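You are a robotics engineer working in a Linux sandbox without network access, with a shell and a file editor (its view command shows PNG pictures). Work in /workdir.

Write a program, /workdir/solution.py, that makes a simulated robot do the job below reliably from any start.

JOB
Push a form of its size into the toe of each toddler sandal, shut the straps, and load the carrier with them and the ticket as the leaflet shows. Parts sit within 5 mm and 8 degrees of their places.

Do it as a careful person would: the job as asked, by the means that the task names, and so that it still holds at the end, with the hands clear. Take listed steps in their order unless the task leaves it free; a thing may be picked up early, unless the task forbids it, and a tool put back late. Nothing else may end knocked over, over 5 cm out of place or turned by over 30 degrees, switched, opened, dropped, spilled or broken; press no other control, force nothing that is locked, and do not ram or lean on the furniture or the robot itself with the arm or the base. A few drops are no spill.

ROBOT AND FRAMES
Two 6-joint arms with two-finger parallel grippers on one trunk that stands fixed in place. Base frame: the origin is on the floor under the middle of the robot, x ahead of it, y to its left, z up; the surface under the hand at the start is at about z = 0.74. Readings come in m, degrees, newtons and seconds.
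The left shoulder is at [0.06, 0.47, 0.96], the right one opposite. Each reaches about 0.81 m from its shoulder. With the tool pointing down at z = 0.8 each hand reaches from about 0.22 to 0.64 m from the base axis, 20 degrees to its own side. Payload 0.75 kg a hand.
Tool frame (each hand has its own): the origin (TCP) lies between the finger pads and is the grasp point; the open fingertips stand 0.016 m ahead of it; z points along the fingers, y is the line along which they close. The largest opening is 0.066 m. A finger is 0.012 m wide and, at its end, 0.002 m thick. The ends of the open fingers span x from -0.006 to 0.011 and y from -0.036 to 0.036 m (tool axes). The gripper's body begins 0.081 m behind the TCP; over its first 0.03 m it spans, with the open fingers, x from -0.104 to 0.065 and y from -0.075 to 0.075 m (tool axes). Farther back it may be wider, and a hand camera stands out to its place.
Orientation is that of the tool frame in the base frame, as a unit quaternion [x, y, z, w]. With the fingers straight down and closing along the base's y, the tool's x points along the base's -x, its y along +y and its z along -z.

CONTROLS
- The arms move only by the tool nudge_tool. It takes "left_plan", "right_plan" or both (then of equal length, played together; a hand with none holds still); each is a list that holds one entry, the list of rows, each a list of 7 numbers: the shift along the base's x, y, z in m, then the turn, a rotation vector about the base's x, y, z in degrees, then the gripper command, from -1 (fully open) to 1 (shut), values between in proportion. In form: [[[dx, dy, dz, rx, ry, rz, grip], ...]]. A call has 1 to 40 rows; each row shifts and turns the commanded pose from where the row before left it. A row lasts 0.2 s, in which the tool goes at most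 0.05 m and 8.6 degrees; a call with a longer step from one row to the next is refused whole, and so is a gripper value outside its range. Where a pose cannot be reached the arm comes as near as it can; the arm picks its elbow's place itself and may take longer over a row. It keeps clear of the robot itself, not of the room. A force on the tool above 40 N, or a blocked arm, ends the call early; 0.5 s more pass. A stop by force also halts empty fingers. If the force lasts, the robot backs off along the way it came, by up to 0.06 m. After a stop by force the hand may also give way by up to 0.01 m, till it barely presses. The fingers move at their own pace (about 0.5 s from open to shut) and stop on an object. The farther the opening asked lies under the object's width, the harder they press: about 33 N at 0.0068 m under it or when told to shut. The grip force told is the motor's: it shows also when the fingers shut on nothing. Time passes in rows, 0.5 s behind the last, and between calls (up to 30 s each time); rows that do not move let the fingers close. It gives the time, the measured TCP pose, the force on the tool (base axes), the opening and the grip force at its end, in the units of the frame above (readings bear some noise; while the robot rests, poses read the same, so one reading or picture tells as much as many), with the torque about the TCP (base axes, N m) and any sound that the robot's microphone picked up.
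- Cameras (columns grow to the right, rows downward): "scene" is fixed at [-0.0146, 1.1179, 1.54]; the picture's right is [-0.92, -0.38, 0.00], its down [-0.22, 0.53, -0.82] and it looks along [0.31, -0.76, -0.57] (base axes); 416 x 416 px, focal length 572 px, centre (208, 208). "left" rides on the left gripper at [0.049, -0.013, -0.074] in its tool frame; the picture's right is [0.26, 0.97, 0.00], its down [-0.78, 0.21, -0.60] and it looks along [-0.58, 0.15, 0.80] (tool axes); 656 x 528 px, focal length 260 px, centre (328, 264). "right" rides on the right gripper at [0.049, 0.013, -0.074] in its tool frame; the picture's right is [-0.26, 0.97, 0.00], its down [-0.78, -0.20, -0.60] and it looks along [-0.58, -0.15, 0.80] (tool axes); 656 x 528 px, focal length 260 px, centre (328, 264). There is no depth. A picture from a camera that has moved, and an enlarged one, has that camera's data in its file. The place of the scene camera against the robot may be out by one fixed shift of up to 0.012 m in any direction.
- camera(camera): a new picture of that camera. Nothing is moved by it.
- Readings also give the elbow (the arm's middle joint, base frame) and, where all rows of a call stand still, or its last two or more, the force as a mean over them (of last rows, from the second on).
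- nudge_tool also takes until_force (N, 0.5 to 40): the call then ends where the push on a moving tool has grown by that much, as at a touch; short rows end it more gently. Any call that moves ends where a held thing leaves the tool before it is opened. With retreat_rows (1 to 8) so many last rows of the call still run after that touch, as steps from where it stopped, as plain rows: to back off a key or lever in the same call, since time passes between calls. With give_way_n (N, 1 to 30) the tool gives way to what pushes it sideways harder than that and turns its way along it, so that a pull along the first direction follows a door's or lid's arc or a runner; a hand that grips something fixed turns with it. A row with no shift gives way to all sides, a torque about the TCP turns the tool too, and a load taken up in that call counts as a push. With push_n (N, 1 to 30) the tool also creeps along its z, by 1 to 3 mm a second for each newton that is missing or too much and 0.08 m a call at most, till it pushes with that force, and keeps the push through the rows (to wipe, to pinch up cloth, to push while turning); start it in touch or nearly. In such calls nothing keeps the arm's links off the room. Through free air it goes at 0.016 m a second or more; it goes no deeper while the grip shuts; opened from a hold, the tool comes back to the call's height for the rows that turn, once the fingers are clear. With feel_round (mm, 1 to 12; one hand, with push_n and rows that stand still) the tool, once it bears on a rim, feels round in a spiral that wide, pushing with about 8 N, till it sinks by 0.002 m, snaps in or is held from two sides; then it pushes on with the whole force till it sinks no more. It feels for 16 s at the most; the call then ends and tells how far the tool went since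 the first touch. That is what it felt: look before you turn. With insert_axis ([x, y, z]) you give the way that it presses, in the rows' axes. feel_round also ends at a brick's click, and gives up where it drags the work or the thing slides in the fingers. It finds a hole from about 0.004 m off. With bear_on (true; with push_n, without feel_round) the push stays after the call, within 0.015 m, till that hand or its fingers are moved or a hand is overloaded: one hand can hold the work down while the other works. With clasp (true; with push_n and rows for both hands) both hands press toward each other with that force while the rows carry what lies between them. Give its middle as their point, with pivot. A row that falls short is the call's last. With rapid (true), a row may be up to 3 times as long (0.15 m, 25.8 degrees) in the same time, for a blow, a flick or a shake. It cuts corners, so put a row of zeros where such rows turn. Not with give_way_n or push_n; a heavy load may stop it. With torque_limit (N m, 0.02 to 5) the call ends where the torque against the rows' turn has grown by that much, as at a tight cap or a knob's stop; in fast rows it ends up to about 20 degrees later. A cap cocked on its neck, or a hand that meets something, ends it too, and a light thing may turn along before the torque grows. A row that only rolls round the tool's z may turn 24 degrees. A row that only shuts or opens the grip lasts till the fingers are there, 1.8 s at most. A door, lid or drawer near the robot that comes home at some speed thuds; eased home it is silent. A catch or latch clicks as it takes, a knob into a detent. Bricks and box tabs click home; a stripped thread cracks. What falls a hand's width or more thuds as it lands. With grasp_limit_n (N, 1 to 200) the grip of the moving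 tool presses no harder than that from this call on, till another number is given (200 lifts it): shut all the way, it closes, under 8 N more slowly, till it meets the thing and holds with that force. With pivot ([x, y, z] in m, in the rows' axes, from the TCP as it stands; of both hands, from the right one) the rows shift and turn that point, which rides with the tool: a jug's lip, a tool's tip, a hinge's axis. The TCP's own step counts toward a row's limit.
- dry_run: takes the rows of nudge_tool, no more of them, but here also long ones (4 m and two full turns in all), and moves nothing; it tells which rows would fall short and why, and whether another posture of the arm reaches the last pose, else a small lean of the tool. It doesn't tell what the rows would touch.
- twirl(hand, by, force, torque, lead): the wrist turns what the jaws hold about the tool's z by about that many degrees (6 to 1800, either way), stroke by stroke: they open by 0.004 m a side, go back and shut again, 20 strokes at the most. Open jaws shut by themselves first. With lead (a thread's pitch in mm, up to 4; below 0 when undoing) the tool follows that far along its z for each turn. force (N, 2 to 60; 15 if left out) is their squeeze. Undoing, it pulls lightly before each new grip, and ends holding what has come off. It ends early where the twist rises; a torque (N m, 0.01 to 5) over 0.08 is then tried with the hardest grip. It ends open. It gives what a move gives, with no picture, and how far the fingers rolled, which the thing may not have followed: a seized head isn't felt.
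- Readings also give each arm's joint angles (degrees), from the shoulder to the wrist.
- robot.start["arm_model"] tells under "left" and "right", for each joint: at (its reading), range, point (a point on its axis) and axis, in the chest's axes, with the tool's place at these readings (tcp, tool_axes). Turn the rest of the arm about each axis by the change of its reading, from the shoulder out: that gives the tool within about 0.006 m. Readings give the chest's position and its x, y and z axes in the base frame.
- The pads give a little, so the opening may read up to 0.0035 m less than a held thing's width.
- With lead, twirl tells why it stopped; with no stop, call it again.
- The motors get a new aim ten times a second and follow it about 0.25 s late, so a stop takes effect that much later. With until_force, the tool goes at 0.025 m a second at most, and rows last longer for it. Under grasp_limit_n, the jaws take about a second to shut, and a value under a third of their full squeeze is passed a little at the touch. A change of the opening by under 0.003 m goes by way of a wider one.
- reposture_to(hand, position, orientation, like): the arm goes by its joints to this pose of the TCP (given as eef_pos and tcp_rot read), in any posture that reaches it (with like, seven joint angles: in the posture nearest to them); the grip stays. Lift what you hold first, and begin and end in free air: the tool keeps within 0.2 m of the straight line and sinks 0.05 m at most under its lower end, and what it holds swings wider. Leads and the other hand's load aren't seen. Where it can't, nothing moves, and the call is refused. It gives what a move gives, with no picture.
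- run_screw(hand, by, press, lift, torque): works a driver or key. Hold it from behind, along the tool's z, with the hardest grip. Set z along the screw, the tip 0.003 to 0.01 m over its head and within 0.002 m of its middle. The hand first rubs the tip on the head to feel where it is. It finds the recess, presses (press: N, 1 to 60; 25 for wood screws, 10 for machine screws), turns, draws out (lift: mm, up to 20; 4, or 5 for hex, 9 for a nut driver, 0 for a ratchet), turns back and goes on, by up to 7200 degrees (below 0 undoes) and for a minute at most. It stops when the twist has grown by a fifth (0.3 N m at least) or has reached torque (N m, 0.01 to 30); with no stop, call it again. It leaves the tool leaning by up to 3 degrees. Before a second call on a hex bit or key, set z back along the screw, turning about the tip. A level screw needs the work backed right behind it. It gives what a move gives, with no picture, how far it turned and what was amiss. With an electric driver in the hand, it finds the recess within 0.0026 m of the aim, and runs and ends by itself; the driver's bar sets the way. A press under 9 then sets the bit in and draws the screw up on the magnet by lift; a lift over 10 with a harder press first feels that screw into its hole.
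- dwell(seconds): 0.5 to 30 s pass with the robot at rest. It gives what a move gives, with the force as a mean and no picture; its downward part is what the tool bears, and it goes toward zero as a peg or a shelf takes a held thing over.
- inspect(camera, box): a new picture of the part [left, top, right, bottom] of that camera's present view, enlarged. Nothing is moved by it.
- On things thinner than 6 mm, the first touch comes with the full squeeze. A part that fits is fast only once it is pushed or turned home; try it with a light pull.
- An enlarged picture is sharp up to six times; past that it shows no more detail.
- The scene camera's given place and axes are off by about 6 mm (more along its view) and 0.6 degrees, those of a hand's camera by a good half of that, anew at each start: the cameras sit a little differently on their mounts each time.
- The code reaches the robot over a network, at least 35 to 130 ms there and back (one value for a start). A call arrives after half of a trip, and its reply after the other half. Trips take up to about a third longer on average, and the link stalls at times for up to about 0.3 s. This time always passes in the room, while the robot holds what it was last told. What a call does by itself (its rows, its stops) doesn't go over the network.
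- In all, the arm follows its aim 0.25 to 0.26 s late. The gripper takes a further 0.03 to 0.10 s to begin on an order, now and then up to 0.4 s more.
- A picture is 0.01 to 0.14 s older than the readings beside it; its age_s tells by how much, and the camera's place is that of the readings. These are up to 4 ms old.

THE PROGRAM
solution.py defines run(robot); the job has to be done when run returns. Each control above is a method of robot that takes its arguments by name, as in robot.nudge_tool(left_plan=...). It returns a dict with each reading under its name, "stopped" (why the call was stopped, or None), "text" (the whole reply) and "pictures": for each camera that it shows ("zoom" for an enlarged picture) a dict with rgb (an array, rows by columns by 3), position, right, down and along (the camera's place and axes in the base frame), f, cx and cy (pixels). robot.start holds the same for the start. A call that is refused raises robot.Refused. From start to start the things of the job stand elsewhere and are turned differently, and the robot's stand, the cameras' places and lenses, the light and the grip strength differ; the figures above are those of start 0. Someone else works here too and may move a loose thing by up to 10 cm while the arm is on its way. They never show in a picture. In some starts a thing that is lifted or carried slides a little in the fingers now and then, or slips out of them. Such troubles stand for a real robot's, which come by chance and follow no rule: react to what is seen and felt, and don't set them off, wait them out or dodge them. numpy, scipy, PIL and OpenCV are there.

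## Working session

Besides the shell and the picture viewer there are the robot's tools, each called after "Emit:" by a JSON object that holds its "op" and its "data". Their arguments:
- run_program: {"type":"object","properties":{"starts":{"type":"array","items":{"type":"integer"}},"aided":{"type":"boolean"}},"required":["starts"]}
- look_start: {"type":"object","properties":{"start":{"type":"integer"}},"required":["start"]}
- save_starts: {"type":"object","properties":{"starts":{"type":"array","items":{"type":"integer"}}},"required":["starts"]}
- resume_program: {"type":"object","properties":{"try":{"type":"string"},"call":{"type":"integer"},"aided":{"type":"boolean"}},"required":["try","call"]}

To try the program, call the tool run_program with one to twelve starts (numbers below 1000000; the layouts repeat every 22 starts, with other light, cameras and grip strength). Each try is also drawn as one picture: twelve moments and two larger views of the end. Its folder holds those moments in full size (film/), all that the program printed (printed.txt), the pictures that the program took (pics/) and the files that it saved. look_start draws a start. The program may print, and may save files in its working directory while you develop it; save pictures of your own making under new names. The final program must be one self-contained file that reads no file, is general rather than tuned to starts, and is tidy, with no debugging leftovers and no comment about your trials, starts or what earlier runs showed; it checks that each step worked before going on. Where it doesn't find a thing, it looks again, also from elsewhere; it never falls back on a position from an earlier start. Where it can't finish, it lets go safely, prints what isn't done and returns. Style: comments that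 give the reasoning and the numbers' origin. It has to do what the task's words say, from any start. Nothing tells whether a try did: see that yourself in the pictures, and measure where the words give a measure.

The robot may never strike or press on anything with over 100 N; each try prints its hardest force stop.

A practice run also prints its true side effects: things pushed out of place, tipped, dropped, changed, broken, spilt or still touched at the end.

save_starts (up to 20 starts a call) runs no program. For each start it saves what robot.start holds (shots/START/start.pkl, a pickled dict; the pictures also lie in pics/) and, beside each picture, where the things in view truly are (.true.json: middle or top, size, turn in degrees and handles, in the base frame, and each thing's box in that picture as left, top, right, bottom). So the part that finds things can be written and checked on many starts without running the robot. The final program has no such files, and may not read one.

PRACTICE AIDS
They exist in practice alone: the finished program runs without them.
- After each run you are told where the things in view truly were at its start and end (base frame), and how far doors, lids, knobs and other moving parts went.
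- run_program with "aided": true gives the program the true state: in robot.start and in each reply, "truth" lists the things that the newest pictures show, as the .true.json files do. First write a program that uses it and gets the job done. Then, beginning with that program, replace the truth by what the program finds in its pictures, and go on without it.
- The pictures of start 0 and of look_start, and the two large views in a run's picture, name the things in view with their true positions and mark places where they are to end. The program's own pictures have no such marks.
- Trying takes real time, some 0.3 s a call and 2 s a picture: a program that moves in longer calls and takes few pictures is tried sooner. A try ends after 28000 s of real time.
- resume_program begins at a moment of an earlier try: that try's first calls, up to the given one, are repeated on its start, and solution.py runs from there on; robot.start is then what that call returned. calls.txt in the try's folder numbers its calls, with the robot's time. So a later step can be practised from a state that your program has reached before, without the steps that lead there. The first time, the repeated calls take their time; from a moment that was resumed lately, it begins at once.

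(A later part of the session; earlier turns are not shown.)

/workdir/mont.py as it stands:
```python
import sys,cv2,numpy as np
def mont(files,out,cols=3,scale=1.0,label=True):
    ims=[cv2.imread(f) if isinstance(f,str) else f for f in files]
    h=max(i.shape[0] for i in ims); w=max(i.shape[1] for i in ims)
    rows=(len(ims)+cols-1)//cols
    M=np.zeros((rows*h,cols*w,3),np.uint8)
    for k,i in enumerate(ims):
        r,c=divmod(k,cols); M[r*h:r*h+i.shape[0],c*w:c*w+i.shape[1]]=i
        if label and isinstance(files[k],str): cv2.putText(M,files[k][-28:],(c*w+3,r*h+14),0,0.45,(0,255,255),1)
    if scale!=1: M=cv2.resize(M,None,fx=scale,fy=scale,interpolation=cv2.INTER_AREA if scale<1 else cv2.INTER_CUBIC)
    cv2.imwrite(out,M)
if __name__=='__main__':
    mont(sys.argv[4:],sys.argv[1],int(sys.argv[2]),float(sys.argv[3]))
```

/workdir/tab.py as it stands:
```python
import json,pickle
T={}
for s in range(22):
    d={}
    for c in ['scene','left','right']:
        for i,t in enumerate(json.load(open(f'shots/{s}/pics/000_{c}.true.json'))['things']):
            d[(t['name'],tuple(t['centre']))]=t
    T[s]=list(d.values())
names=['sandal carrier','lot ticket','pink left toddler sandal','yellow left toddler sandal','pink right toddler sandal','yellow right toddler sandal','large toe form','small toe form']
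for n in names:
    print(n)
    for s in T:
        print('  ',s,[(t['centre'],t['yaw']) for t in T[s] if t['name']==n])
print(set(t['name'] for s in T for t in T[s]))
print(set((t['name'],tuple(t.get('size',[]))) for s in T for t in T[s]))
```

```bash
cd /workdir && cat src/p3_view.py dev/devlib.py dev/vw.py dev/e4.py
```

```text
# ---------------------------------------------------------------- pictures

def stated_camera_pose(picture):
    axes = np.c_[picture["right"], picture["down"], picture["along"]]
    return frame(picture["position"], Rotation.from_matrix(axes).as_matrix())


class View:
    """A hand camera's picture, balanced so that the table is (1, 1, 1), with the joint angles it was taken at."""

    def __init__(self, arm, picture):
        self.arm, self.opening = arm, arm.opening
        self.joints = arm.ideal_joints(stated_camera_pose(picture) @ inv(arm.mount))
        self.focal, self.centre = picture["f"], np.array([picture["cx"], picture["cy"]])
        rgb = picture["rgb"].astype(np.float32)
        self.image = rgb / table_colour(rgb)
        self.size = np.array(rgb.shape[1::-1])
        self.pose = arm.camera_pose(self.joints)

    def project(self, points, pose=None):
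        local = apply(inv(self.pose if pose is None else pose), points)
        return local[..., :2] / np.maximum(local[..., 2:], 0.005) * self.focal + self.centre

    def on_plane(self, pixels, z):
        """Where the rays through the pixels meet the level plane at height z."""
        rays = np.c_[(pixels - self.centre) / self.focal, np.ones(len(pixels))] @ self.pose[:3, :3].T
        return self.pose[:3, 3] + rays * (z - self.pose[2, 3]) / np.minimum(rays[:, 2:], -1e-3)


def table_colour(rgb):
    """The typical colour of the bright, nearly grey pixels."""
    pixels = rgb[::4, ::4].reshape(-1, 3)
    level = pixels.mean(axis=1)
    greyish = np.ptp(pixels, axis=1) < 0.22 * level
    if greyish.sum() < 50:
        return np.float32([190, 190, 190])
    return np.median(pixels[greyish & (level >= 0.75 * np.percentile(level[greyish], 97))], axis=0)


def sample(image, pixels):
    """Bilinear values at a two-dimensional array of pixel positions; NaN outside the picture."""
    at = pixels.astype(np.float32) - 0.5
    return cv2.remap(image, at[..., 0], at[..., 1], cv2.INTER_LINEAR,
                     borderMode=cv2.BORDER_CONSTANT, borderValue=(np.nan,) * 4)


def blueness(image):
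    return (image[..., 2] - image[..., 0]) / (image.mean(axis=-1) + 0.1)


def find_edges(view, pixels, normals, reach, inside, outside, contrast):
    """Along each normal, the strongest rise of `contrast` with `inside` colour before and `outside` colour after it.

    Returns the offsets in pixels and which of them were found.
    """
    steps = np.arange(-reach - 3, reach + 3.1, 0.5)
    colours = sample(view.image, pixels[:, None] + steps[:, None] * normals[:, None])
    level = contrast(colours)
    rise = level[:, 8:-4] - level[:, 4:-8]
    score = np.nan_to_num(rise * (inside(colours[:, :-12]) & outside(colours[:, 12:])))
    best = np.clip(score.argmax(axis=1), 1, score.shape[1] - 2)
    before, peak, after = (rise[np.arange(len(best)), best + k] for k in (-1, 0, 1))
    offsets = steps[6:-6][best] + 0.25 * np.clip((before - after) / np.minimum(before - 2 * peak + after, -1e-6), -2, 2)
    found = (score.max(axis=1) > 0.07) & (peak >= before) & (peak >= after) & np.isfinite(offsets)
    return offsets, found


# ---------------------------------------------------------------- the carrier

# The carrier's frame: origin on the table under its middle, x toward the toes, y toward pocket 24 L.
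PLATE_HALF, PLATE_CORNER, PLATE_TOP = np.array([0.108, 0.21]), 0.012, 0.010


def plate_outline():
    quarter = np.linspace(0, np.pi / 2, 8)
    arcs = [(PLATE_HALF - PLATE_CORNER) * sign + PLATE_CORNER * np.c_[np.cos(quarter + k * np.pi / 2),
                                                                      np.sin(quarter + k * np.pi / 2)]
            for k, sign in enumerate([(1, 1), (-1, 1), (-1, -1), (1, -1)])]
    points = resample(np.vstack(arcs), 0.005)
    along = unit(np.roll(points, -1, axis=0) - np.roll(points, 1, axis=0))
    return at_height(points, 0), at_height(along, 0), at_height(along[:, ::-1] * (1, -1), 0)


def is_plate(colours):
    return (blueness(colours) > 0.14) & (colours[..., 1] > colours[..., 0])


def is_table(colours):
    level = colours.mean(axis=-1)
    return (level > 0.55) & (np.ptp(colours, axis=-1) < 0.16 * level)


def brightness(colours):
    return colours.mean(axis=-1)


def rough_carrier_pose(view):
    """The carrier from the largest blue patch; None unless all of it is in the picture."""
    smooth = cv2.GaussianBlur(view.image, (0, 0), 1.2)
    blue = (is_plate(smooth) & (brightness(smooth) > 0.22)).astype(np.uint8)
    outlines, _ = cv2.findContours(cv2.morphologyEx(blue, cv2.MORPH_OPEN, np.ones((5, 5), np.uint8)),
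                                   cv2.RETR_EXTERNAL, cv2.CHAIN_APPROX_NONE)
    if not outlines:
        return None
    outline = view.on_plane(max(outlines, key=cv2.contourArea)[:, 0] + 0.5, TABLE + PLATE_TOP)
    (x, y), sides, angle = cv2.minAreaRect(outline[:, :2].astype(np.float32))
    # Before calibration the camera's tilt can stretch the plate by about a fifth.
    if np.abs(np.sort(sides) / (2 * PLATE_HALF) - 1).max() > 0.25:
        return None
    return flat(x, y, (angle + (90 if sides[0] > sides[1] else 0)) * DEG)


def fit_plate(view, carrier, reaches):
    """The camera's pose in the carrier's frame, from the plate's outline.

    Returns that pose and a matrix that turns an error of it into standard deviations,
    or None if too little of the outline fits.
    """
    base, along, outward = plate_outline()
    guess = inv(carrier) @ view.pose
    x = np.zeros(6)
    for reach in reaches:
        camera = guess @ small_motion(x)
        # Where the plate's side faces the camera, the silhouette is its lower edge.
        hidden = np.sum((camera[:3, 3] - base) * outward, axis=1) < 0
        points = at_height(base, PLATE_TOP * hidden)
        pixels = view.project(points, camera)
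        normals = unit(view.project(points + MM * along, camera) - pixels)[:, ::-1] * (1, -1)
        normals *= np.sign(np.sum(normals * (view.project(points + MM * outward, camera) - pixels), axis=1))[:, None]
        offsets, found = find_edges(view, pixels, normals, reach, is_plate, is_table, brightness)
        if found.sum() < 40:
            return None
        points, normals, edges = points[found], normals[found], (pixels + offsets[:, None] * normals)[found]

        def misfit(x):
            off = np.sum((view.project(points, guess @ small_motion(x)) - edges) * normals, axis=1)
            return np.r_[off, x * reach / 6 / np.repeat([0.03, 0.1], 3)]

        fit = least_squares(misfit, x, loss="cauchy", f_scale=reach / 6, x_scale=0.01)
        x = fit.x
    good = np.abs(fit.fun[:-6]) < 0.7
    if good.sum() < 40 or good.mean() < 0.7:
        return None
    # Neighbouring edge points err alike, so each counts as 0.5 px; the arm model itself is good to 0.2 mm and 0.06 degrees.
    spread = 0.5 ** 2 * np.linalg.inv(fit.jac.T @ fit.jac) + np.diag(np.repeat([0.2 * MM, 0.06 * DEG], 3) ** 2)
    return guess @ small_motion(x), np.linalg.inv(np.linalg.cholesky(spread))


def adjust(arms, sightings, carriers):
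    """Solve for both arms' errors and the carrier's places so that all sightings of it agree.

    A sighting is (arm, joint angles, index into carriers, camera pose in the carrier's frame, weight).
    Updates arms and carriers in place and returns each sighting's misfit in standard deviations.
    """
    count = len(ERROR_SIZES)

    def unpack(x):
        errors = {arm: x[k * count:(k + 1) * count] * ERROR_SIZES for k, arm in enumerate(arms)}
        return errors, [flat(*place) for place in x[len(arms) * count:].reshape(-1, 3) * 0.01]

    def misfits(x):
        errors, places = unpack(x)
        rows = []
        for arm, joints, index, seen, weight in sightings:
            off = inv(places[index] @ seen) @ arm.camera_pose(joints, errors[arm])
            rows.append(weight @ np.r_[off[:3, 3], cv2.Rodrigues(off[:3, :3])[0][:, 0]])
        return np.array(rows)

    start = np.r_[np.concatenate([arm.errors / ERROR_SIZES for arm in arms]),
                  np.ravel([(T[0, 3], T[1, 3], yaw_of(T)) for T in carriers]) / 0.01]
    x = least_squares(lambda x: np.r_[misfits(x).ravel(), x[:len(arms) * count]], start, method="lm").x
    errors, carriers[:] = unpack(x)
    for arm in arms:
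        arm.errors = errors[arm]
    return np.linalg.norm(misfits(x), axis=1) / np.sqrt(6)


import pickle
np.set_printoptions(precision=4,suppress=True,linewidth=160)
LOG=[]
def shot(arm,tag='',box=None):
    r=arm.robot.camera(camera=arm.name) if box is None else arm.robot.inspect(camera=arm.name,box=[int(v) for v in box])
    pic=r['pictures'][arm.name if box is None else 'zoom']
    v=View(arm,pic); LOG.append(dict(tag=tag,arm=arm.name,pic=pic,joints=v.joints,opening=arm.opening,pose=v.pose,errors=arm.errors.copy(),mount=arm.mount,truth=r.get('truth'))); v.truth=r.get('truth')
    return v
def save(**kw): pickle.dump(dict(log=LOG,**kw),open('log.pkl','wb'))
def show(arm,tag=''):
    P,G=arm.pose,arm.goal
    print(tag,arm.name[0],'t%.0f'%arm.reply['time'],P[:3,3].round(4),'err',((P[:3,3]-G[:3,3])*1e3).round(1),(log_rot(P[:3,:3]@G[:3,:3].T)/DEG).round(1),'F',arm.reply[arm.name+'_force'],'op',arm.opening,arm.reply[arm.name+'_gripper_force'],[l for l in arm.reply['text'].split('\n') if 'sound' in l or 'heard' in l])
def swing(arm,T,tol=None):
    q=arm.solve(T)
    if q is None: raise Failed('no ik')
    arm.follow(arm.joint_path(arm.wanted,q))
    if tol: arm.settle(tol)
def aim(arm,target,dist,R,pix=(0,-0.4)):
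    M=arm.camera_mount(); ray=R@M[:3,:3]@unit(np.array([*pix,1.]))
    return frame(np.asarray(target)-dist*ray-R@M[:3,3],R)
def park(arm): swing(arm,frame((.27,.47*arm.side,1.0),pointing(0)))
def calib(robot,verbose=True):
    arms=[Arm(robot,'left'),Arm(robot,'right')]
    park(arms[1]); sight=[]; car=[]
    for arm in arms:
        s=arm.side
        swing(arm,frame((.38,.12*s,1.06),pointing(0,-8*DEG)))
        v=shot(arm,'cal'); C=rough_carrier_pose(v)
        if car and abs(wrap(yaw_of(C)-yaw_of(car[0])))>np.pi/2: C=C@flat(0,0,np.pi,0)
        if not car:
            if abs(wrap(yaw_of(C)))>np.pi/2: C=C@flat(0,0,np.pi,0)
            car.append(C)
        f=fit_plate(v,C,(25,12,6,3,2)); sight.append((arm,v.joints,0,*f)); adjust(arms,sight,car)
        for hd,lean,side,dist in [(0,10,-20,.3),(-90,10,10,.3),(170,-30,0,.3),(90,-10,-25,.3),(-30,-15,0,.28)]:
            best=None
            for dh,dl,ds,dy in itertools.product((0,-20,20,-40,40),(0,10,-10,20,-20),(0,10,-10,20,-20),(0,.05,.1)):
                T=aim(arm,car[0][:3,3]+[0,dy*s,0],dist,pointing((hd+dh)*s*DEG,(lean+dl)*DEG,(side+ds)*s*DEG))
                if arm.solve(T,5*DEG) is not None and T[2,3]>.9 and T[0,3]<.62:
                    c=abs(dh)/2+abs(dl)+abs(ds)+dy*100
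                    if best is None or c<best[0]: best=(c,T)
            if best is None: print('no view'); continue
            swing(arm,best[1]); v=shot(arm,'cal'); f=fit_plate(v,car[0],(30,15,8,4,2))
            if f is None: print('no fit'); continue
            pre=gap(car[0]@f[0],v.pose)
            sight.append((arm,v.joints,0,*f)); m=adjust(arms,sight,car)
            if verbose: print(arm.name,(v.joints/DEG).round(0),'pre',round(pre[0]*1e3,1),round(pre[1]/DEG,2),m.round(1))
        print((arm.errors/np.r_[[DEG]*6,[MM]*3,[DEG]*3,[MM]*3,[DEG]*2]).round(2))
        park(arm)
    print('carrier',car[0][:3,3],yaw_of(car[0])/DEG)
    return arms,sight,car
def zoomshot(arm,target,radius,tag=''):
    cam=arm.camera_pose(arm.joints); X=apply(inv(cam),np.asarray(target)); c=X[:2]/X[2]*260+[328,264]
    h=max(radius/X[2]*260*1.15,44); w=h*656/528
    w=min(w,328);h=min(h,264); c=np.clip(c,[w,h],[656-w,528-h])
    return shot(arm,tag,[c[0]-w,c[1]-h,c[0]+w,c[1]+h])
def orbit(arm,target,az,el,dist,zmin=.865):
    d=np.array([np.cos(el)*np.cos(az),np.cos(el)*np.sin(az),np.sin(el)]); cam=np.asarray(target)+dist*d; M=arm.camera_mount(); best=None
    for hd,lean,side in itertools.product(range(-180,180,15),range(-40,61,10),range(-40,41,10)):
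        R=pointing(hd*DEG,lean*DEG,side*DEG); X=(R@M[:3,:3]).T@-d
        if X[2]<.5: continue
        u,v=X[:2]/X[2]
        if not(abs(u)<.5 and -.62<v<-.5): continue
        T=frame(cam-R@M[:3,3],R)
        if T[2,3]<zmin or T[0,3]>.68: continue
        if apply(T,np.array(list(itertools.product((-.104,.065),(-.075,.075),(-.081,-.15)))))[:,2].min()<zmin-.02: continue
        q=arm.solve(T,3*DEG)
        if q is None: continue
        c=abs(lean)+abs(side)+abs(u)*40+np.abs(q-arm.wanted).sum()/DEG*.05
        if best is None or c<best[0]: best=(c,T)
    return None if best is None else best[1]
def hop(arm,T,z=.93):
    G=arm.goal
    if G[2,3]<z:
        U=raised(G,z-G[2,3])
        if arm.solve(U) is not None: arm.move(U,step=.03)
    U=raised(T,max(z-T[2,3],0))
    if arm.solve(U) is None: U=T
    swing(arm,U)
    if U is not T: arm.move(T,step=.03)
def true_things(robot):
    return robot.start['truth']
_take=Arm.take_reading
def take(self,reply):
    _take(self,reply)
    odd=[l for l in reply['text'].split('\n') if not l.startswith(('time','left_','right_','chest','left joints','right joints','truth'))]
    if odd: print('  NOTE t%.0f'%reply['time'],odd, {k:v for k,v in reply.items() if not k.startswith(('time','left_','right_','chest','left joints','right joints','truth','text','pictures'))})
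Arm.take_reading=take
_follow=Arm.follow
def follow(self,path,free=True,**kw):
    _follow(self,path,free,**kw)
    d,a=gap(self.pose,self.goal)
    if d>.012 and free: print('  OFF',d,a/DEG,self.reply['text'],(self.wanted/DEG).round(0))
    if d>.04: raise Failed('off')
Arm.follow=follow
import sys; sys.path.insert(0,'/workdir/dev'); sys.path.insert(0,'/workdir')
from lib import *
from mont import mont
def load(run): return pickle.load(open(f'/workdir/runs/{run}/log.pkl','rb'))
def upright(l,img=None):
    img=l['pic']['rgb'][...,::-1].copy() if img is None else img
    R=l['pose'][:3,:3]; p=l['pic']; h,w=img.shape[:2]
    ray=R@unit(np.array([(w/2-p['cx'])/p['f'],(h/2-p['cy'])/p['f'],1]))
    x=unit(np.cross(ray,[0,0,1.])); y=np.cross(ray,x)
    K=np.array([[p['f'],0,p['cx']],[0,p['f'],p['cy']],[0,0,1]]); f2=p['f']/(R.T@ray)[2]**1.5
    K2=np.array([[f2,0,w/2],[0,f2,h/2],[0,0,1]])
    out=cv2.warpPerspective(img,K2@np.array([x,y,ray])@R@np.linalg.inv(K),(w,h),flags=cv2.INTER_CUBIC)
    cv2.putText(out,l['tag'],(5,22),0,.8,(0,255,255),2); return out
if __name__=='__main__':
    L=load(sys.argv[1])['log']; S=[l for l in L if any(l['tag'].startswith(t) for t in sys.argv[4:])]
    mont([upright(l) for l in S],'/workdir/tmp/m.png',int(sys.argv[2]),float(sys.argv[3])); print(len(S))
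def projl(l,P):
    X=apply(inv(l['pose']),P); p=l['pic']; return X[...,:2]/X[...,2:]*p['f']+[p['cx'],p['cy']]
def rectify(l,T,ax,level,ur,vr,res=.25,grid=10,gamma=1):
    "ax: two axis indices of T's frame for image right and up; level: third coordinate (mm)"
    u,v=np.meshgrid(np.arange(ur[0],ur[1],res)+res/2,np.arange(vr[1],vr[0],-res)-res/2)
    P=np.zeros(u.shape+(3,))+level; P[...,ax[0]]=u; P[...,ax[1]]=v
    uv=projl(l,apply(T,P*MM)).astype(np.float32)-.5
    im=cv2.remap(l['pic']['rgb'][...,::-1].copy(),uv[...,0],uv[...,1],cv2.INTER_CUBIC)
    im=(255*(im/255.)**gamma).astype(np.uint8)
    if grid:
        ov=im.copy()
        for a in range(int(np.ceil(ur[0]/grid))*grid,int(ur[1]),grid):
            x=int(round((a-ur[0])/res)); cv2.line(ov,(x,0),(x,9999),(0,255,0) if a else (255,255,0),1)
            if a%(2*grid)==0: cv2.putText(im,str(a),(x+1,12),0,.4,(0,0,255),1);cv2.putText(ov,str(a),(x+1,12),0,.4,(0,0,255),1)
        for a in range(int(np.ceil(vr[0]/grid))*grid,int(vr[1]),grid):
            y=int(round((vr[1]-a)/res)); cv2.line(ov,(0,y),(9999,y),(0,255,0) if a else (255,255,0),1)
            if a%(2*grid)==0: cv2.putText(im,str(a),(1,y-1),0,.4,(0,0,255),1);cv2.putText(ov,str(a),(1,y-1),0,.4,(0,0,255),1)
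        im=cv2.addWeighted(im,.7,ov,.3,0)
    return im
def hcat(ims,out='/workdir/tmp/m.png'):
    h=max(i.shape[0] for i in ims); r=np.hstack([np.pad(i,((0,h-i.shape[0]),(0,6),(0,0))) for i in ims])
    if out: cv2.imwrite(out,r)
    return r
def vcat(ims,out='/workdir/tmp/m.png'):
    w=max(i.shape[1] for i in ims); r=np.vstack([np.pad(i,((0,6),(0,w-i.shape[1]),(0,0))) for i in ims])
    if out: cv2.imwrite(out,r)
    return r
def run(robot):
    arms,sight,car=calib(robot,False)
    L,R=arms
    def tour(arm,tag,c,rad,views):
        for az,el,dist in views:
            T=orbit(arm,c,az*DEG,el*DEG,dist)
            if T is None: print('skip',tag,az,el); continue
            hop(arm,T); zoomshot(arm,c,rad,f'{tag} {az} {el}')
        save(car=car)
    ring=lambda a0,el,d,n=8:[(a0+k*360/n,el,d) for k in range(n)]
    tour(R,'pinkL',(.36,-.358,.775),.1,[(-12,89,.3)]+ring(-12,55,.26)+ring(-12,25,.32))
    tour(R,'small',(.359,-.205,.756),.04,[(111,89,.22)]+ring(111,55,.24,4)+ring(111,27,.3))
    tour(R,'ticket',(.689,-.251,.78),.055,[(145,25,.3),(180,50,.25),(235,30,.3),(90,40,.28),(145,75,.25),(270,40,.28),(300,55,.25),(20,65,.25)])
    H=apply(car[0],np.array([.09,-.112,.02]))
    tour(R,'holder',H,.045,[(180,30,.3),(180,80,.2),(270,35,.3),(230,55,.22)])
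    tour(R,'pocket',apply(car[0],np.array([0,-.155,.005])),.1,[(180,80,.25),(270,35,.3)])
    park(R)
    tour(L,'yellowR',(.408,.395,.772),.09,[(-84,89,.3)]+ring(-84,55,.26,4)+ring(-84,25,.32,4))
    tour(L,'large',(.312,.182,.757),.045,[(-69,89,.22)]+ring(-69,55,.24,4)+ring(-69,27,.3))
    # the right gripper seen by the left hand
    for tag,hd,op in (('g_front',90,.066),('g_side',0,.066),('g_front0',90,0),('g_back',-90,.066)):
        swing(R,frame((.36,-.06,.86),pointing(hd*DEG))); R.set_opening(op)
        hop(L,frame((.36,.2,.95),pointing(-90*DEG,30*DEG)),.95)
        zoomshot(L,(.36,-.06,.93),.11,tag); LOG[-1]['other']=R.pose; LOG[-1]['other_op']=R.opening
        zoomshot(L,(.36,-.06,.88),.05,tag); LOG[-1]['other']=R.pose; LOG[-1]['other_op']=R.opening
        hop(L,frame((.36,.3,.98),pointing(-90*DEG,30*DEG)),.95)
    save(car=car)
```

View /workdir/start0/pics/000_scene.png

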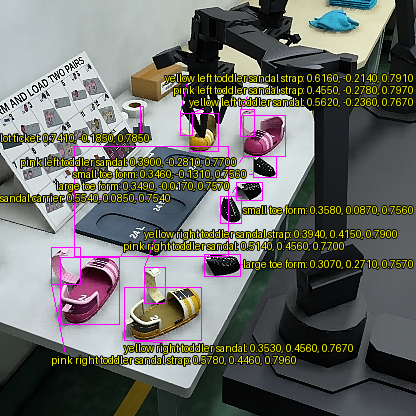

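```bash
cd /workdir && python3 dev/vw.py 011_start8 5 0.6 pinkL && python3 tab.py && cat shots/8/*scene*.true.json shots/8/pics/*scene*.true.json 2>/dev/null | head -60
```

```text
13
sandal carrier
   0 [([0.554, 0.085, 0.754], -90.0)]
   1 [([0.585, 0.023, 0.754], -87.0)]
   2 [([0.542, -0.053, 0.754], -85.0)]
   3 [([0.525, 0.01, 0.754], 93.0)]
   4 [([0.584, 0.013, 0.754], -98.0)]
   5 [([0.584, 0.02, 0.754], -97.0)]
   6 [([0.531, -0.095, 0.754], -88.0)]
   7 [([0.535, 0.038, 0.754], -96.0)]
   8 [([0.529, 0.026, 0.754], -88.0)]
   9 [([0.556, -0.055, 0.754], -87.0)]
   10 [([0.511, 0.13, 0.754], -90.0)]
   11 [([0.555, -0.009, 0.754], -95.0)]
   12 [([0.564, 0.116, 0.754], -83.0)]
   13 [([0.52, 0.017, 0.754], -88.0)]
   14 [([0.548, -0.05, 0.754], -86.0)]
   15 [([0.511, -0.07, 0.754], -90.0)]
   16 [([0.55, 0.006, 0.754], -93.0)]
   17 [([0.599, -0.161, 0.754], -90.0)]
   18 [([0.536, 0.018, 0.754], -94.0)]
   19 [([0.5, 0.031, 0.754], -90.0)]
   20 [([0.462, 0.02, 0.754], 91.0)]
   21 [([0.523, 0.042, 0.754], -92.0)]
lot ticket
   0 [([0.741, -0.185, 0.785], -58.0)]
   1 [([0.737, -0.292, 0.785], -85.0)]
   2 [([0.676, -0.394, 0.785], -67.0)]
   3 [([0.667, -0.333, 0.785], -85.0)]
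   4 [([0.782, -0.31, 0.785], -62.0)]
   5 [([0.575, -0.313, 0.785], -121.0)]
   6 [([0.616, -0.46, 0.785], -54.0)]
   7 [([0.699, -0.248, 0.785], -100.0)]
   8 [([0.689, -0.251, 0.785], -125.0)]
   9 [([0.744, -0.322, 0.785], -123.0)]
   10 [([0.649, -0.228, 0.785], -109.0)]
   11 [([0.697, -0.396, 0.785], -65.0)]
   12 [([0.727, -0.188, 0.785], -122.0)]
   13 [([0.731, -0.297, 0.785], -53.0)]
   14 [([0.74, -0.372, 0.785], -77.0)]
   15 [([0.674, -0.365, 0.785], -100.0)]
   16 [([0.731, -0.313, 0.785], -86.0)]
   17 [([0.699, -0.472, 0.785], -70.0)]
   18 [([0.669, -0.265, 0.785], -59.0)]
   19 [([0.738, -0.294, 0.785], -70.0)]
   20 [([0.685, -0.209, 0.785], -102.0)]
   21 [([0.736, -0.228, 0.785], -85.0)]
pink left toddler sandal
   0 [([0.39, -0.281, 0.77], -10.0)]
   1 [([0.402, -0.355, 0.77], 178.0)]
   2 [([0.431, -0.451, 0.77], 155.0)]
   3 [([0.432, -0.472, 0.77], -176.0)]
   4 [([0.424, -0.366, 0.77], -9.0)]
   5 [([0.416, -0.379, 0.77], 7.0)]
   6 [([0.321, -0.478, 0.77], 19.0)]
   7 [([0.349, -0.32, 0.77], 149.0)]
   8 [([0.36, -0.358, 0.77], -102.0)]
   9 [([0.373, -0.481, 0.77], -42.0)]
   10 [([0.38, -0.233, 0.77], -31.0)]
   11 [([0.464, -0.516, 0.77], 2.0)]
   12 [([0.461, -0.386, 0.77], -11.0)]
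   13 [([0.369, -0.416, 0.77], -124.0)]
   14 [([0.351, -0.372, 0.77], -75.0)]
   15 [([0.342, -0.389, 0.77], 180.0)]
   16 [([0.361, -0.325, 0.77], -72.0)]
   17 [([0.371, -0.422, 0.77], -63.0)]
   18 [([0.414, -0.309, 0.77], -175.0)]
   19 [([0.356, -0.306, 0.77], -5.0)]
   20 [([0.307, -0.331, 0.77], -13.0)]
   21 [([0.387, -0.305, 0.77], 122.0)]
yellow left toddler sandal
   0 [([0.562, -0.236, 0.767], 8.0)]
   1 [([0.63, -0.315, 0.767], -8.0)]
   2 [([0.573, -0.482, 0.767], 169.0)]
   3 [([0.579, -0.378, 0.767], 0.0)]
   4 [([0.618, -0.413, 0.767], -164.0)]
   5 [([0.661, -0.445, 0.767], -115.0)]
   6 [([0.509, -0.411, 0.767], 8.0)]
   7 [([0.538, -0.27, 0.767], 116.0)]
   8 [([0.529, -0.352, 0.767], 17.0)]
   9 [([0.571, -0.416, 0.767], 128.0)]
   10 [([0.526, -0.249, 0.767], 6.0)]
   11 [([0.557, -0.32, 0.767], -61.0)]
   12 [([0.602, -0.329, 0.767], 5.0)]
   13 [([0.554, -0.373, 0.767], -173.0)]
   14 [([0.548, -0.391, 0.767], -24.0)]
   15 [([0.531, -0.382, 0.767], -159.0)]
   16 [([0.54, -0.345, 0.767], -19.0)]
   17 [([0.576, -0.504, 0.767], 19.0)]
   18 [([0.546, -0.315, 0.767], -5.0)]
   19 [([0.497, -0.379, 0.767], 15.0)]
   20 [([0.571, -0.292, 0.767], -171.0)]
   21 [([0.605, -0.405, 0.767], -141.0)]
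pink right toddler sandal
   0 [([0.514, 0.456, 0.77], -176.0)]
   1 [([0.556, 0.408, 0.77], 1.0)]
   2 [([0.493, 0.367, 0.77], 19.0)]
   3 [([0.573, 0.38, 0.77], 162.0)]
   4 [([0.668, 0.358, 0.77], 152.0)]
   5 [([0.635, 0.368, 0.77], 139.0)]
   6 [([0.577, 0.229, 0.77], -84.0)]
   7 [([0.488, 0.417, 0.77], -98.0)]
   8 [([0.604, 0.385, 0.77], 19.0)]
   9 [([0.626, 0.308, 0.77], -84.0)]
   10 [([0.538, 0.462, 0.77], 79.0)]
   11 [([0.555, 0.345, 0.77], -69.0)]
   12 [([0.609, 0.451, 0.77], 150.0)]
   13 [([0.548, 0.344, 0.77], 140.0)]
   14 [([0.647, 0.292, 0.77], 24.0)]
   15 [([0.533, 0.277, 0.77], -56.0)]
   16 [([0.577, 0.38, 0.77], -167.0)]
   17 [([0.624, 0.173, 0.77], 50.0)]
   18 [([0.607, 0.342, 0.77], 6.0)]
   19 [([0.555, 0.353, 0.77], -117.0)]
   20 [([0.445, 0.305, 0.77], -103.0)]
   21 [([0.522, 0.375, 0.77], 72.0)]
yellow right toddler sandal
   0 [([0.353, 0.456, 0.767], 149.0)]
   1 [([0.363, 0.376, 0.767], -111.0)]
   2 [([0.337, 0.32, 0.767], -171.0)]
   3 [([0.352, 0.333, 0.767], -102.0)]
   4 [([0.465, 0.413, 0.767], -15.0)]
   5 [([0.441, 0.355, 0.767], -136.0)]
   6 [([0.376, 0.281, 0.767], -28.0)]
   7 [([0.319, 0.426, 0.767], 160.0)]
   8 [([0.408, 0.395, 0.767], -174.0)]
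   9 [([0.407, 0.248, 0.767], -118.0)]
   10 [([0.324, 0.512, 0.767], -121.0)]
   11 [([0.328, 0.304, 0.767], 136.0)]
   12 [([0.387, 0.469, 0.767], 2.0)]
   13 [([0.368, 0.413, 0.767], -31.0)]
   14 [([0.375, 0.304, 0.767], 94.0)]
   15 [([0.339, 0.338, 0.767], 1.0)]
   16 [([0.348, 0.372, 0.767], 137.0)]
   17 [([0.431, 0.215, 0.767], -14.0)]
   18 [([0.339, 0.261, 0.767], 163.0)]
   19 [([0.373, 0.396, 0.767], 159.0)]
   20 [([0.364, 0.457, 0.767], 87.0)]
   21 [([0.32, 0.411, 0.767], -126.0)]
large toe form
   0 [([0.307, 0.271, 0.757], 121.0), ([0.349, -0.017, 0.757], 155.0)]
   1 [([0.403, 0.188, 0.757], -93.0), ([0.385, -0.057, 0.757], 81.0)]
   2 [([0.343, 0.112, 0.757], -10.0), ([0.32, -0.16, 0.757], -83.0)]
   3 [([0.308, 0.138, 0.757], -2.0), ([0.338, -0.156, 0.757], 137.0)]
   4 [([0.389, 0.192, 0.757], 19.0), ([0.358, -0.082, 0.757], 40.0)]
   5 [([0.318, 0.185, 0.757], -48.0), ([0.386, -0.069, 0.757], 34.0)]
   6 [([0.337, 0.14, 0.757], 180.0), ([0.327, -0.126, 0.757], 30.0)]
   7 [([0.338, 0.247, 0.757], -103.0), ([0.325, 0.029, 0.757], -4.0)]
   8 [([0.312, 0.182, 0.757], -159.0), ([0.344, -0.052, 0.757], 15.0)]
   9 [([0.374, 0.09, 0.757], -148.0), ([0.337, -0.127, 0.757], -91.0)]
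   10 [([0.345, 0.327, 0.757], 169.0), ([0.308, 0.059, 0.757], 0.0)]
   11 [([0.33, 0.113, 0.757], -161.0), ([0.358, -0.172, 0.757], -137.0)]
   12 [([0.361, 0.292, 0.757], -51.0), ([0.563, -0.168, 0.757], -103.0)]
   13 [([0.321, 0.242, 0.757], -51.0), ([0.315, 0.006, 0.757], -35.0)]
   14 [([0.319, 0.124, 0.757], -60.0), ([0.308, -0.122, 0.757], -91.0)]
   15 [([0.351, 0.081, 0.757], -173.0), ([0.316, -0.094, 0.757], -162.0)]
   16 [([0.367, 0.199, 0.757], 179.0), ([0.353, -0.07, 0.757], -27.0)]
   17 [([0.39, 0.063, 0.757], 147.0), ([0.434, -0.217, 0.757], 20.0)]
   18 [([0.453, 0.391, 0.757], -149.0), ([0.341, 0.088, 0.757], -19.0)]
   19 [([0.279, 0.219, 0.757], -160.0), ([0.308, -0.065, 0.757], 73.0)]
   20 [([0.281, 0.313, 0.757], 17.0), ([0.283, 0.04, 0.757], 103.0)]
   21 [([0.328, 0.212, 0.757], -21.0), ([0.339, -0.045, 0.757], -153.0)]
small toe form
   0 [([0.358, 0.087, 0.756], 38.0), ([0.346, -0.131, 0.756], 69.0)]
   1 [([0.345, 0.065, 0.756], -115.0), ([0.4, -0.165, 0.756], 86.0)]
   2 [([0.316, -0.049, 0.756], 147.0), ([0.324, -0.27, 0.756], 150.0)]
   3 [([0.346, 0.009, 0.756], -51.0), ([0.42, -0.294, 0.756], 173.0)]
   4 [([0.352, 0.091, 0.756], 176.0), ([0.384, -0.194, 0.756], -100.0)]
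   5 [([0.365, 0.062, 0.756], 133.0), ([0.368, -0.215, 0.756], -143.0)]
   6 [([0.327, 0.007, 0.756], 102.0)]
   7 [([0.308, 0.151, 0.756], -121.0), ([0.322, -0.092, 0.756], 106.0)]
   8 [([0.311, 0.048, 0.756], 176.0), ([0.359, -0.205, 0.756], 21.0)]
   9 [([0.315, -0.011, 0.756], 9.0), ([0.333, -0.215, 0.756], -10.0)]
   10 [([0.326, 0.166, 0.756], -53.0), ([0.289, -0.05, 0.756], 23.0)]
   11 [([0.314, -0.028, 0.756], -16.0), ([0.326, -0.328, 0.756], 130.0)]
   12 [([0.372, 0.031, 0.756], -164.0), ([0.425, -0.183, 0.756], -6.0)]
   13 [([0.326, 0.124, 0.756], -54.0), ([0.353, -0.142, 0.756], -83.0)]
   14 [([0.361, 0.024, 0.756], 91.0), ([0.356, -0.251, 0.756], 34.0)]
   15 [([0.332, 0.183, 0.756], 57.0), ([0.309, -0.188, 0.756], -76.0)]
   16 [([0.37, 0.032, 0.756], 117.0), ([0.304, -0.175, 0.756], -55.0)]
   17 [([0.342, -0.066, 0.756], -4.0), ([0.339, -0.286, 0.756], -75.0)]
   18 [([0.445, 0.3, 0.756], -88.0), ([0.357, -0.124, 0.756], 155.0)]
   19 [([0.337, 0.029, 0.756], 154.0), ([0.483, -0.236, 0.756], -81.0)]
   20 [([0.286, 0.152, 0.756], 144.0), ([0.274, -0.098, 0.756], 16.0)]
   21 [([0.308, 0.099, 0.756], 122.0), ([0.316, -0.164, 0.756], 163.0)]
{'leaflet', 'large toe form', 'yellow right toddler sandal strap', 'roll of size stickers', 'pink left toddler sandal', 'pink right toddler sandal strap', 'yellow left toddler sandal', 'ticket stand', 'lot ticket', 'pink left toddler sandal strap', 'pink right toddler sandal', 'small toe form', 'yellow right toddler sandal', 'yellow left toddler sandal strap', 'sandal carrier'}
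{('lot ticket', (0.054, 0.002, 0.075)), ('yellow left toddler sandal', (0.068, 0.158, 0.053)), ('yellow right toddler sandal', (0.068, 0.158, 0.053)), ('pink right toddler sandal strap', ()), ('ticket stand', (0.08, 0.05, 0.024)), ('leaflet', (0.42, 0.193, 0.265)), ('pink left toddler sandal', (0.076, 0.177, 0.059)), ('large toe form', (0.052, 0.075, 0.035)), ('pink right toddler sandal', (0.076, 0.177, 0.059)), ('small toe form', (0.047, 0.067, 0.031)), ('yellow left toddler sandal strap', ()), ('roll of size stickers', (0.078, 0.078, 0.027)), ('pink left toddler sandal strap', ()), ('yellow right toddler sandal strap', ()), ('sandal carrier', (0.42, 0.216, 0.029))}
{"time_s": 0.0, "things": [{"name": "sandal carrier", "centre": [0.529, 0.026, 0.754], "size": [0.42, 0.216, 0.029], "yaw": -88.0, "tilt": 0, "foot_top_z": [0.74, 0.769], "box": [92, 148, 220, 258]}, {"name": "pink left toddler sandal", "centre": [0.36, -0.358, 0.77], "size": [0.076, 0.177, 0.059], "yaw": -102.0, "tilt": 0, "foot_top_z": [0.74, 0.799], "box": [227, 117, 280, 143]}, {"name": "large toe form", "centre": [0.312, 0.182, 0.757], "size": [0.052, 0.075, 0.035], "yaw": -159.0, "tilt": 0, "foot_top_z": [0.74, 0.775], "box": [221, 236, 245, 260]}, {"name": "pink right toddler sandal", "centre": [0.604, 0.385, 0.77], "size": [0.076, 0.177, 0.059], "yaw": 19.0, "tilt": 0, "foot_top_z": [0.74, 0.799], "box": [42, 248, 88, 333]}, {"name": "large toe form", "centre": [0.344, -0.052, 0.757], "size": [0.052, 0.075, 0.035], "yaw": 15.0, "tilt": 0, "foot_top_z": [0.74, 0.775], "box": [229, 171, 248, 198]}, {"name": "yellow left toddler sandal", "centre": [0.529, -0.352, 0.767], "size": [0.068, 0.158, 0.053], "yaw": 17.0, "tilt": 0, "foot_top_z": [0.74, 0.793], "box": [191, 108, 212, 142]}, {"name": "small toe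 form", "centre": [0.311, 0.048, 0.756], "size": [0.047, 0.067, 0.031], "yaw": 176.0, "tilt": 0, "foot_top_z": [0.74, 0.771], "box": [233, 203, 253, 221]}, {"name": "yellow right toddler sandal", "centre": [0.408, 0.395, 0.767], "size": [0.068, 0.158, 0.053], "yaw": -174.0, "tilt": 0, "foot_top_z": [0.74, 0.793], "box": [136, 280, 181, 352]}, {"name": "small toe form", "centre": [0.359, -0.205, 0.756], "size": [0.047, 0.067, 0.031], "yaw": 21.0, "tilt": 0, "foot_top_z": [0.74, 0.771], "box": [235, 145, 251, 166]}, {"name": "lot ticket", "centre": [0.689, -0.251, 0.785], "size": [0.054, 0.002, 0.075], "yaw": -125.0, "tilt": 0, "foot_top_z": [0.748, 0.823], "box": [136, 113, 152, 135]}, {"name": "pink left toddler sandal strap", "centre": [0.362, -0.424, 0.797], "handles": [[0.364, -0.414, 0.835]], "moves": "turns", "axis": [0.98, -0.2, 0.0], "pivot": [0.359, -0.394, 0.761], "now": 95.1, "shut_open": [0.0, 125.0], "box": [249, 100, 260, 125]}, {"name": "yellow left toddler sandal strap", "centre": [0.58, -0.322, 0.791], "handles": [[0.571, -0.324, 0.825]], "moves": "turns", "axis": [-0.3, 0.95, 0.0], "pivot": [0.558, -0.336, 0.759], "now": 95.0, "shut_open": [0.0, 125.0], "box": [179, 108, 192, 129]}, {"name": "yellow right toddler sandal strap", "centre": [0.465, 0.387, 0.79], "handles": [[0.457, 0.386, 0.825]], "moves": "turns", "axis": [-0.1, 1.0, 0.0], "pivot": [0.44, 0.393, 0.759], "now": 95.1, "shut_open": [0.0, 125.0], "box": [119, 279, 146, 311]}]}
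```

View /workdir/tmp/m.png

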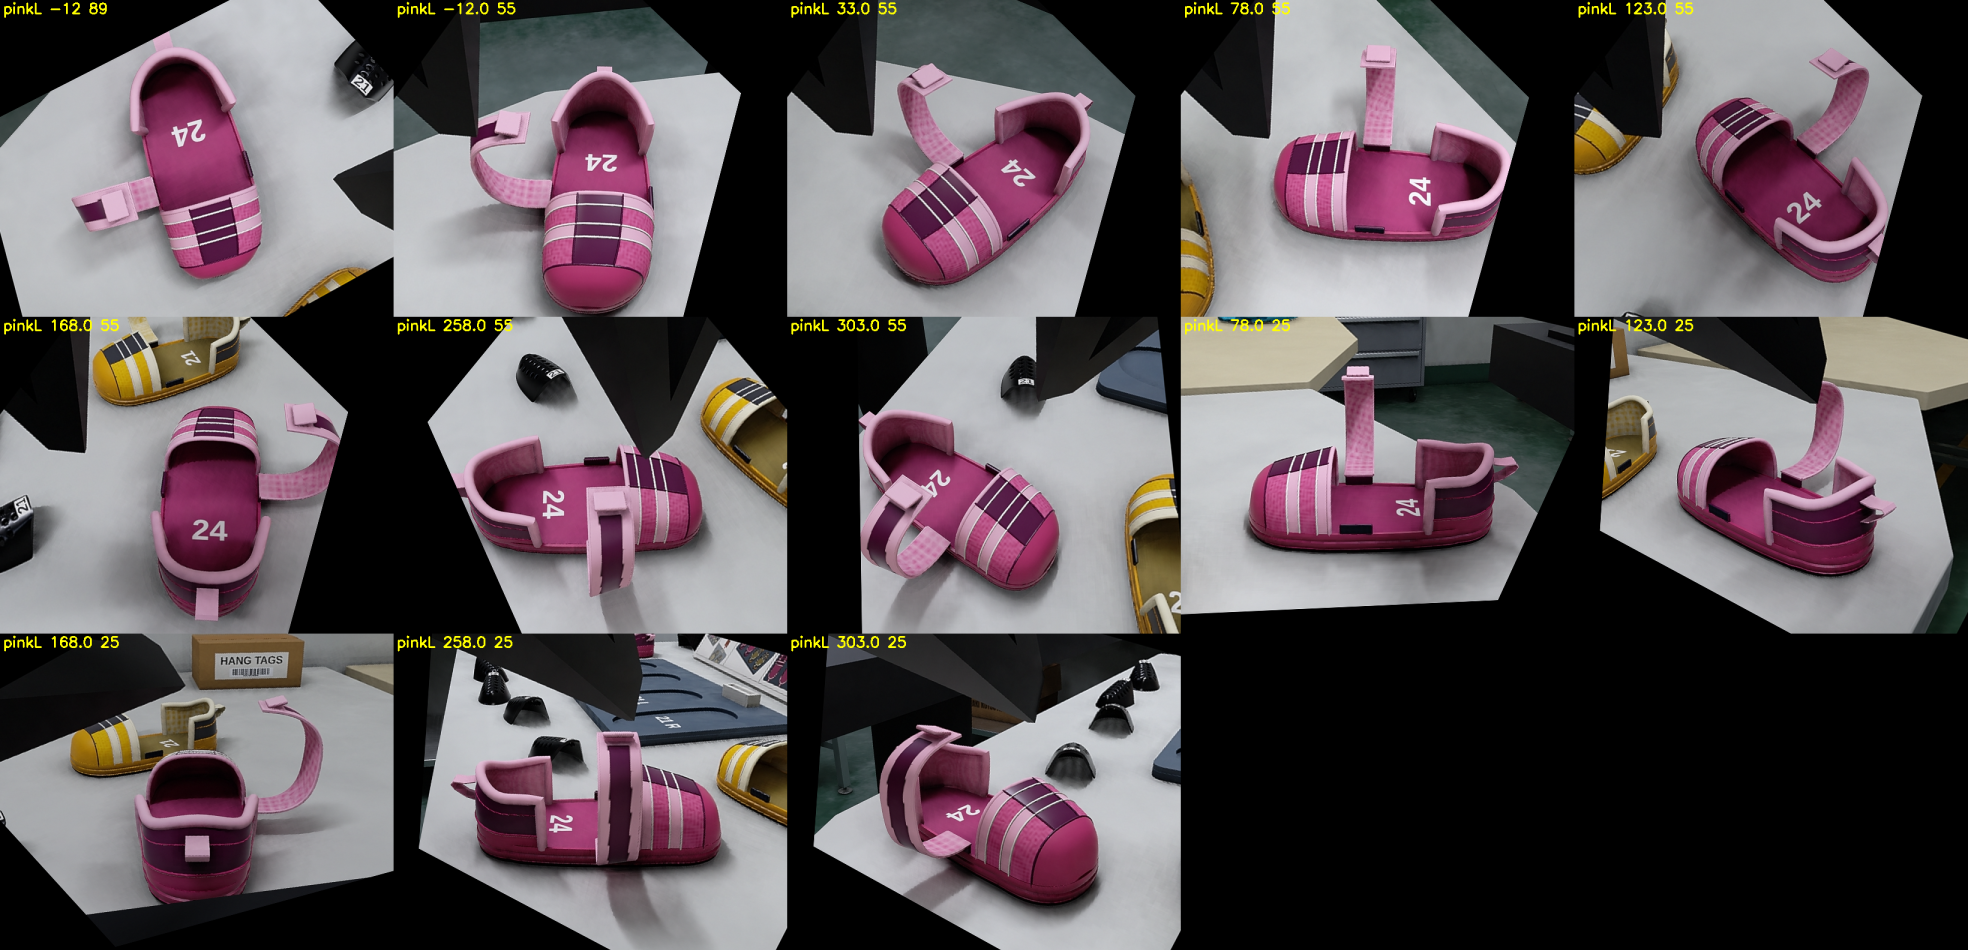

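```bash
cd /workdir && ls tmp runs/004_start0 runs/004_start0/pics runs/005_start0/pics runs/002_start1/pics | head -120; python3 dev/vw.py 011_start8 6 0.5 small large
```

```text
runs/002_start1/pics:
000_left.json
000_left.png
000_right.json
000_right.png
000_scene.json
000_scene.png

runs/004_start0:
calls.txt
film
film.png
pics
printed.txt
solution.py

runs/004_start0/pics:
000_left.json
000_left.png
000_right.json
000_right.png
000_scene.json
000_scene.png
001_zoom.json
001_zoom.png
002_zoom.json
002_zoom.png
003_zoom.json
003_zoom.png
004_zoom.json
004_zoom.png
005_zoom.json
005_zoom.png
006_zoom.json
006_zoom.png

runs/005_start0/pics:
000_left.json
000_left.png
000_right.json
000_right.png
000_scene.json
000_scene.png
002_left.json
002_left.png
003_zoom.json
003_zoom.png
004_zoom.json
004_zoom.png
005_zoom.json
005_zoom.png
006_zoom.json
006_zoom.png
007_zoom.json
007_zoom.png
008_zoom.json
008_zoom.png
009_zoom.json
009_zoom.png
010_zoom.json
010_zoom.png
011_zoom.json
011_zoom.png
012_zoom.json
012_zoom.png
013_zoom.json
013_zoom.png
014_zoom.json
014_zoom.png

tmp:
L8.pkl
m.png
17
```

View /workdir/tmp/m.png

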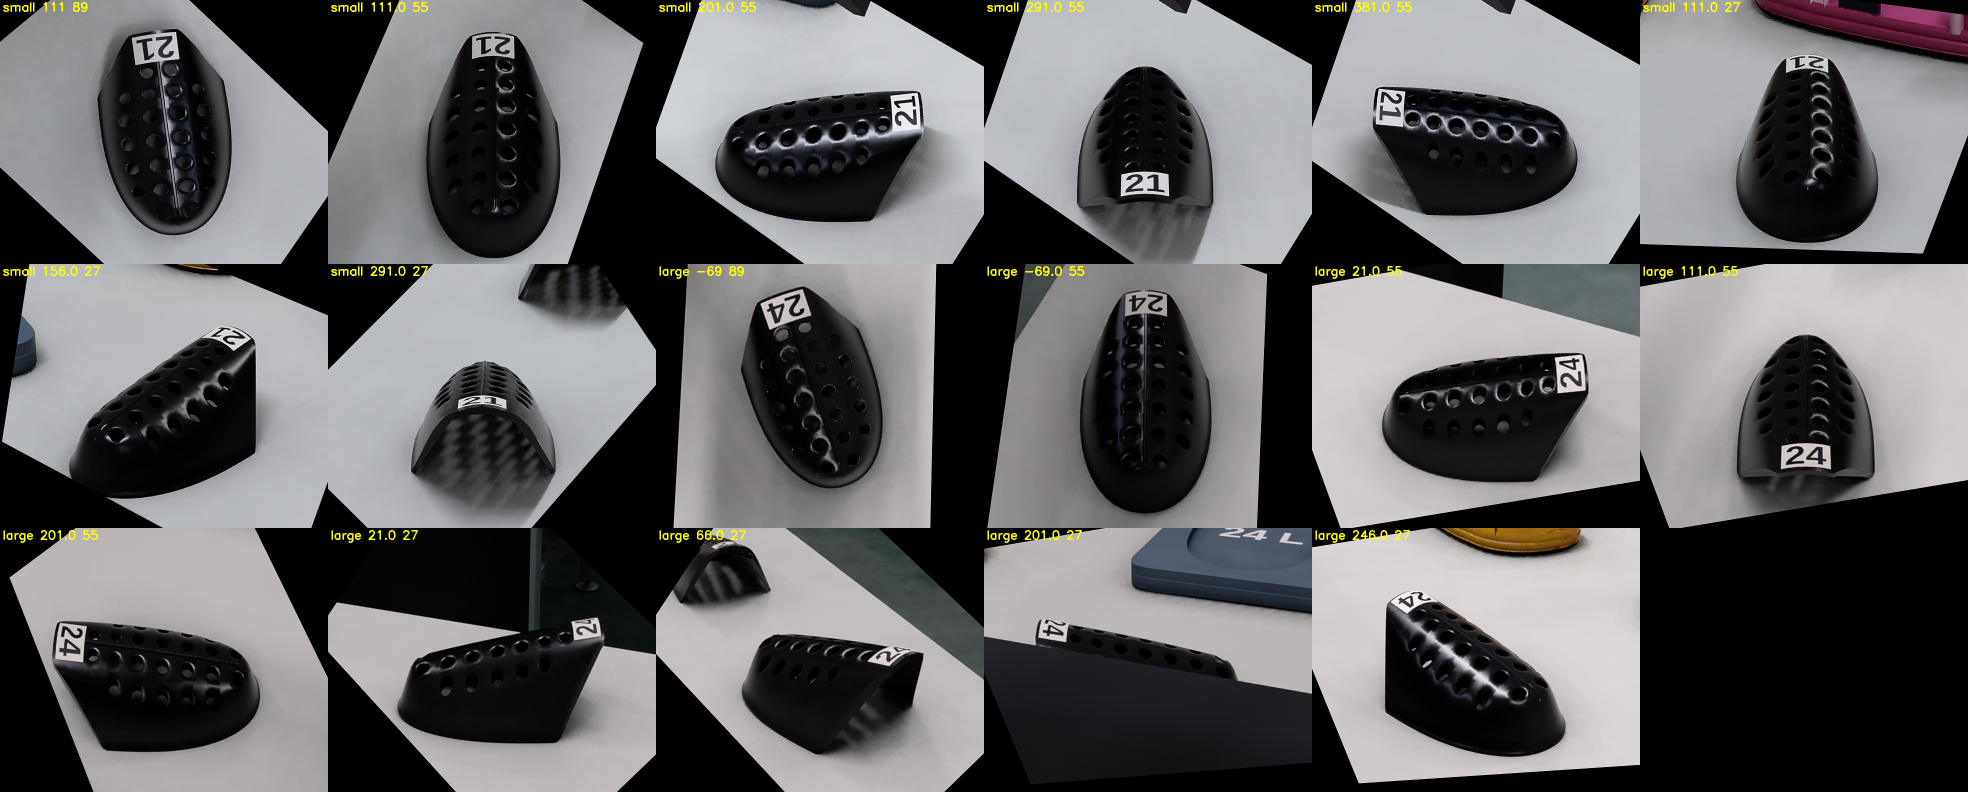

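```bash
cd /workdir && python3 mont.py tmp/m.png 3 1 runs/004_start0/pics/00[1-6]_zoom.png
```

```text
(no output)
```

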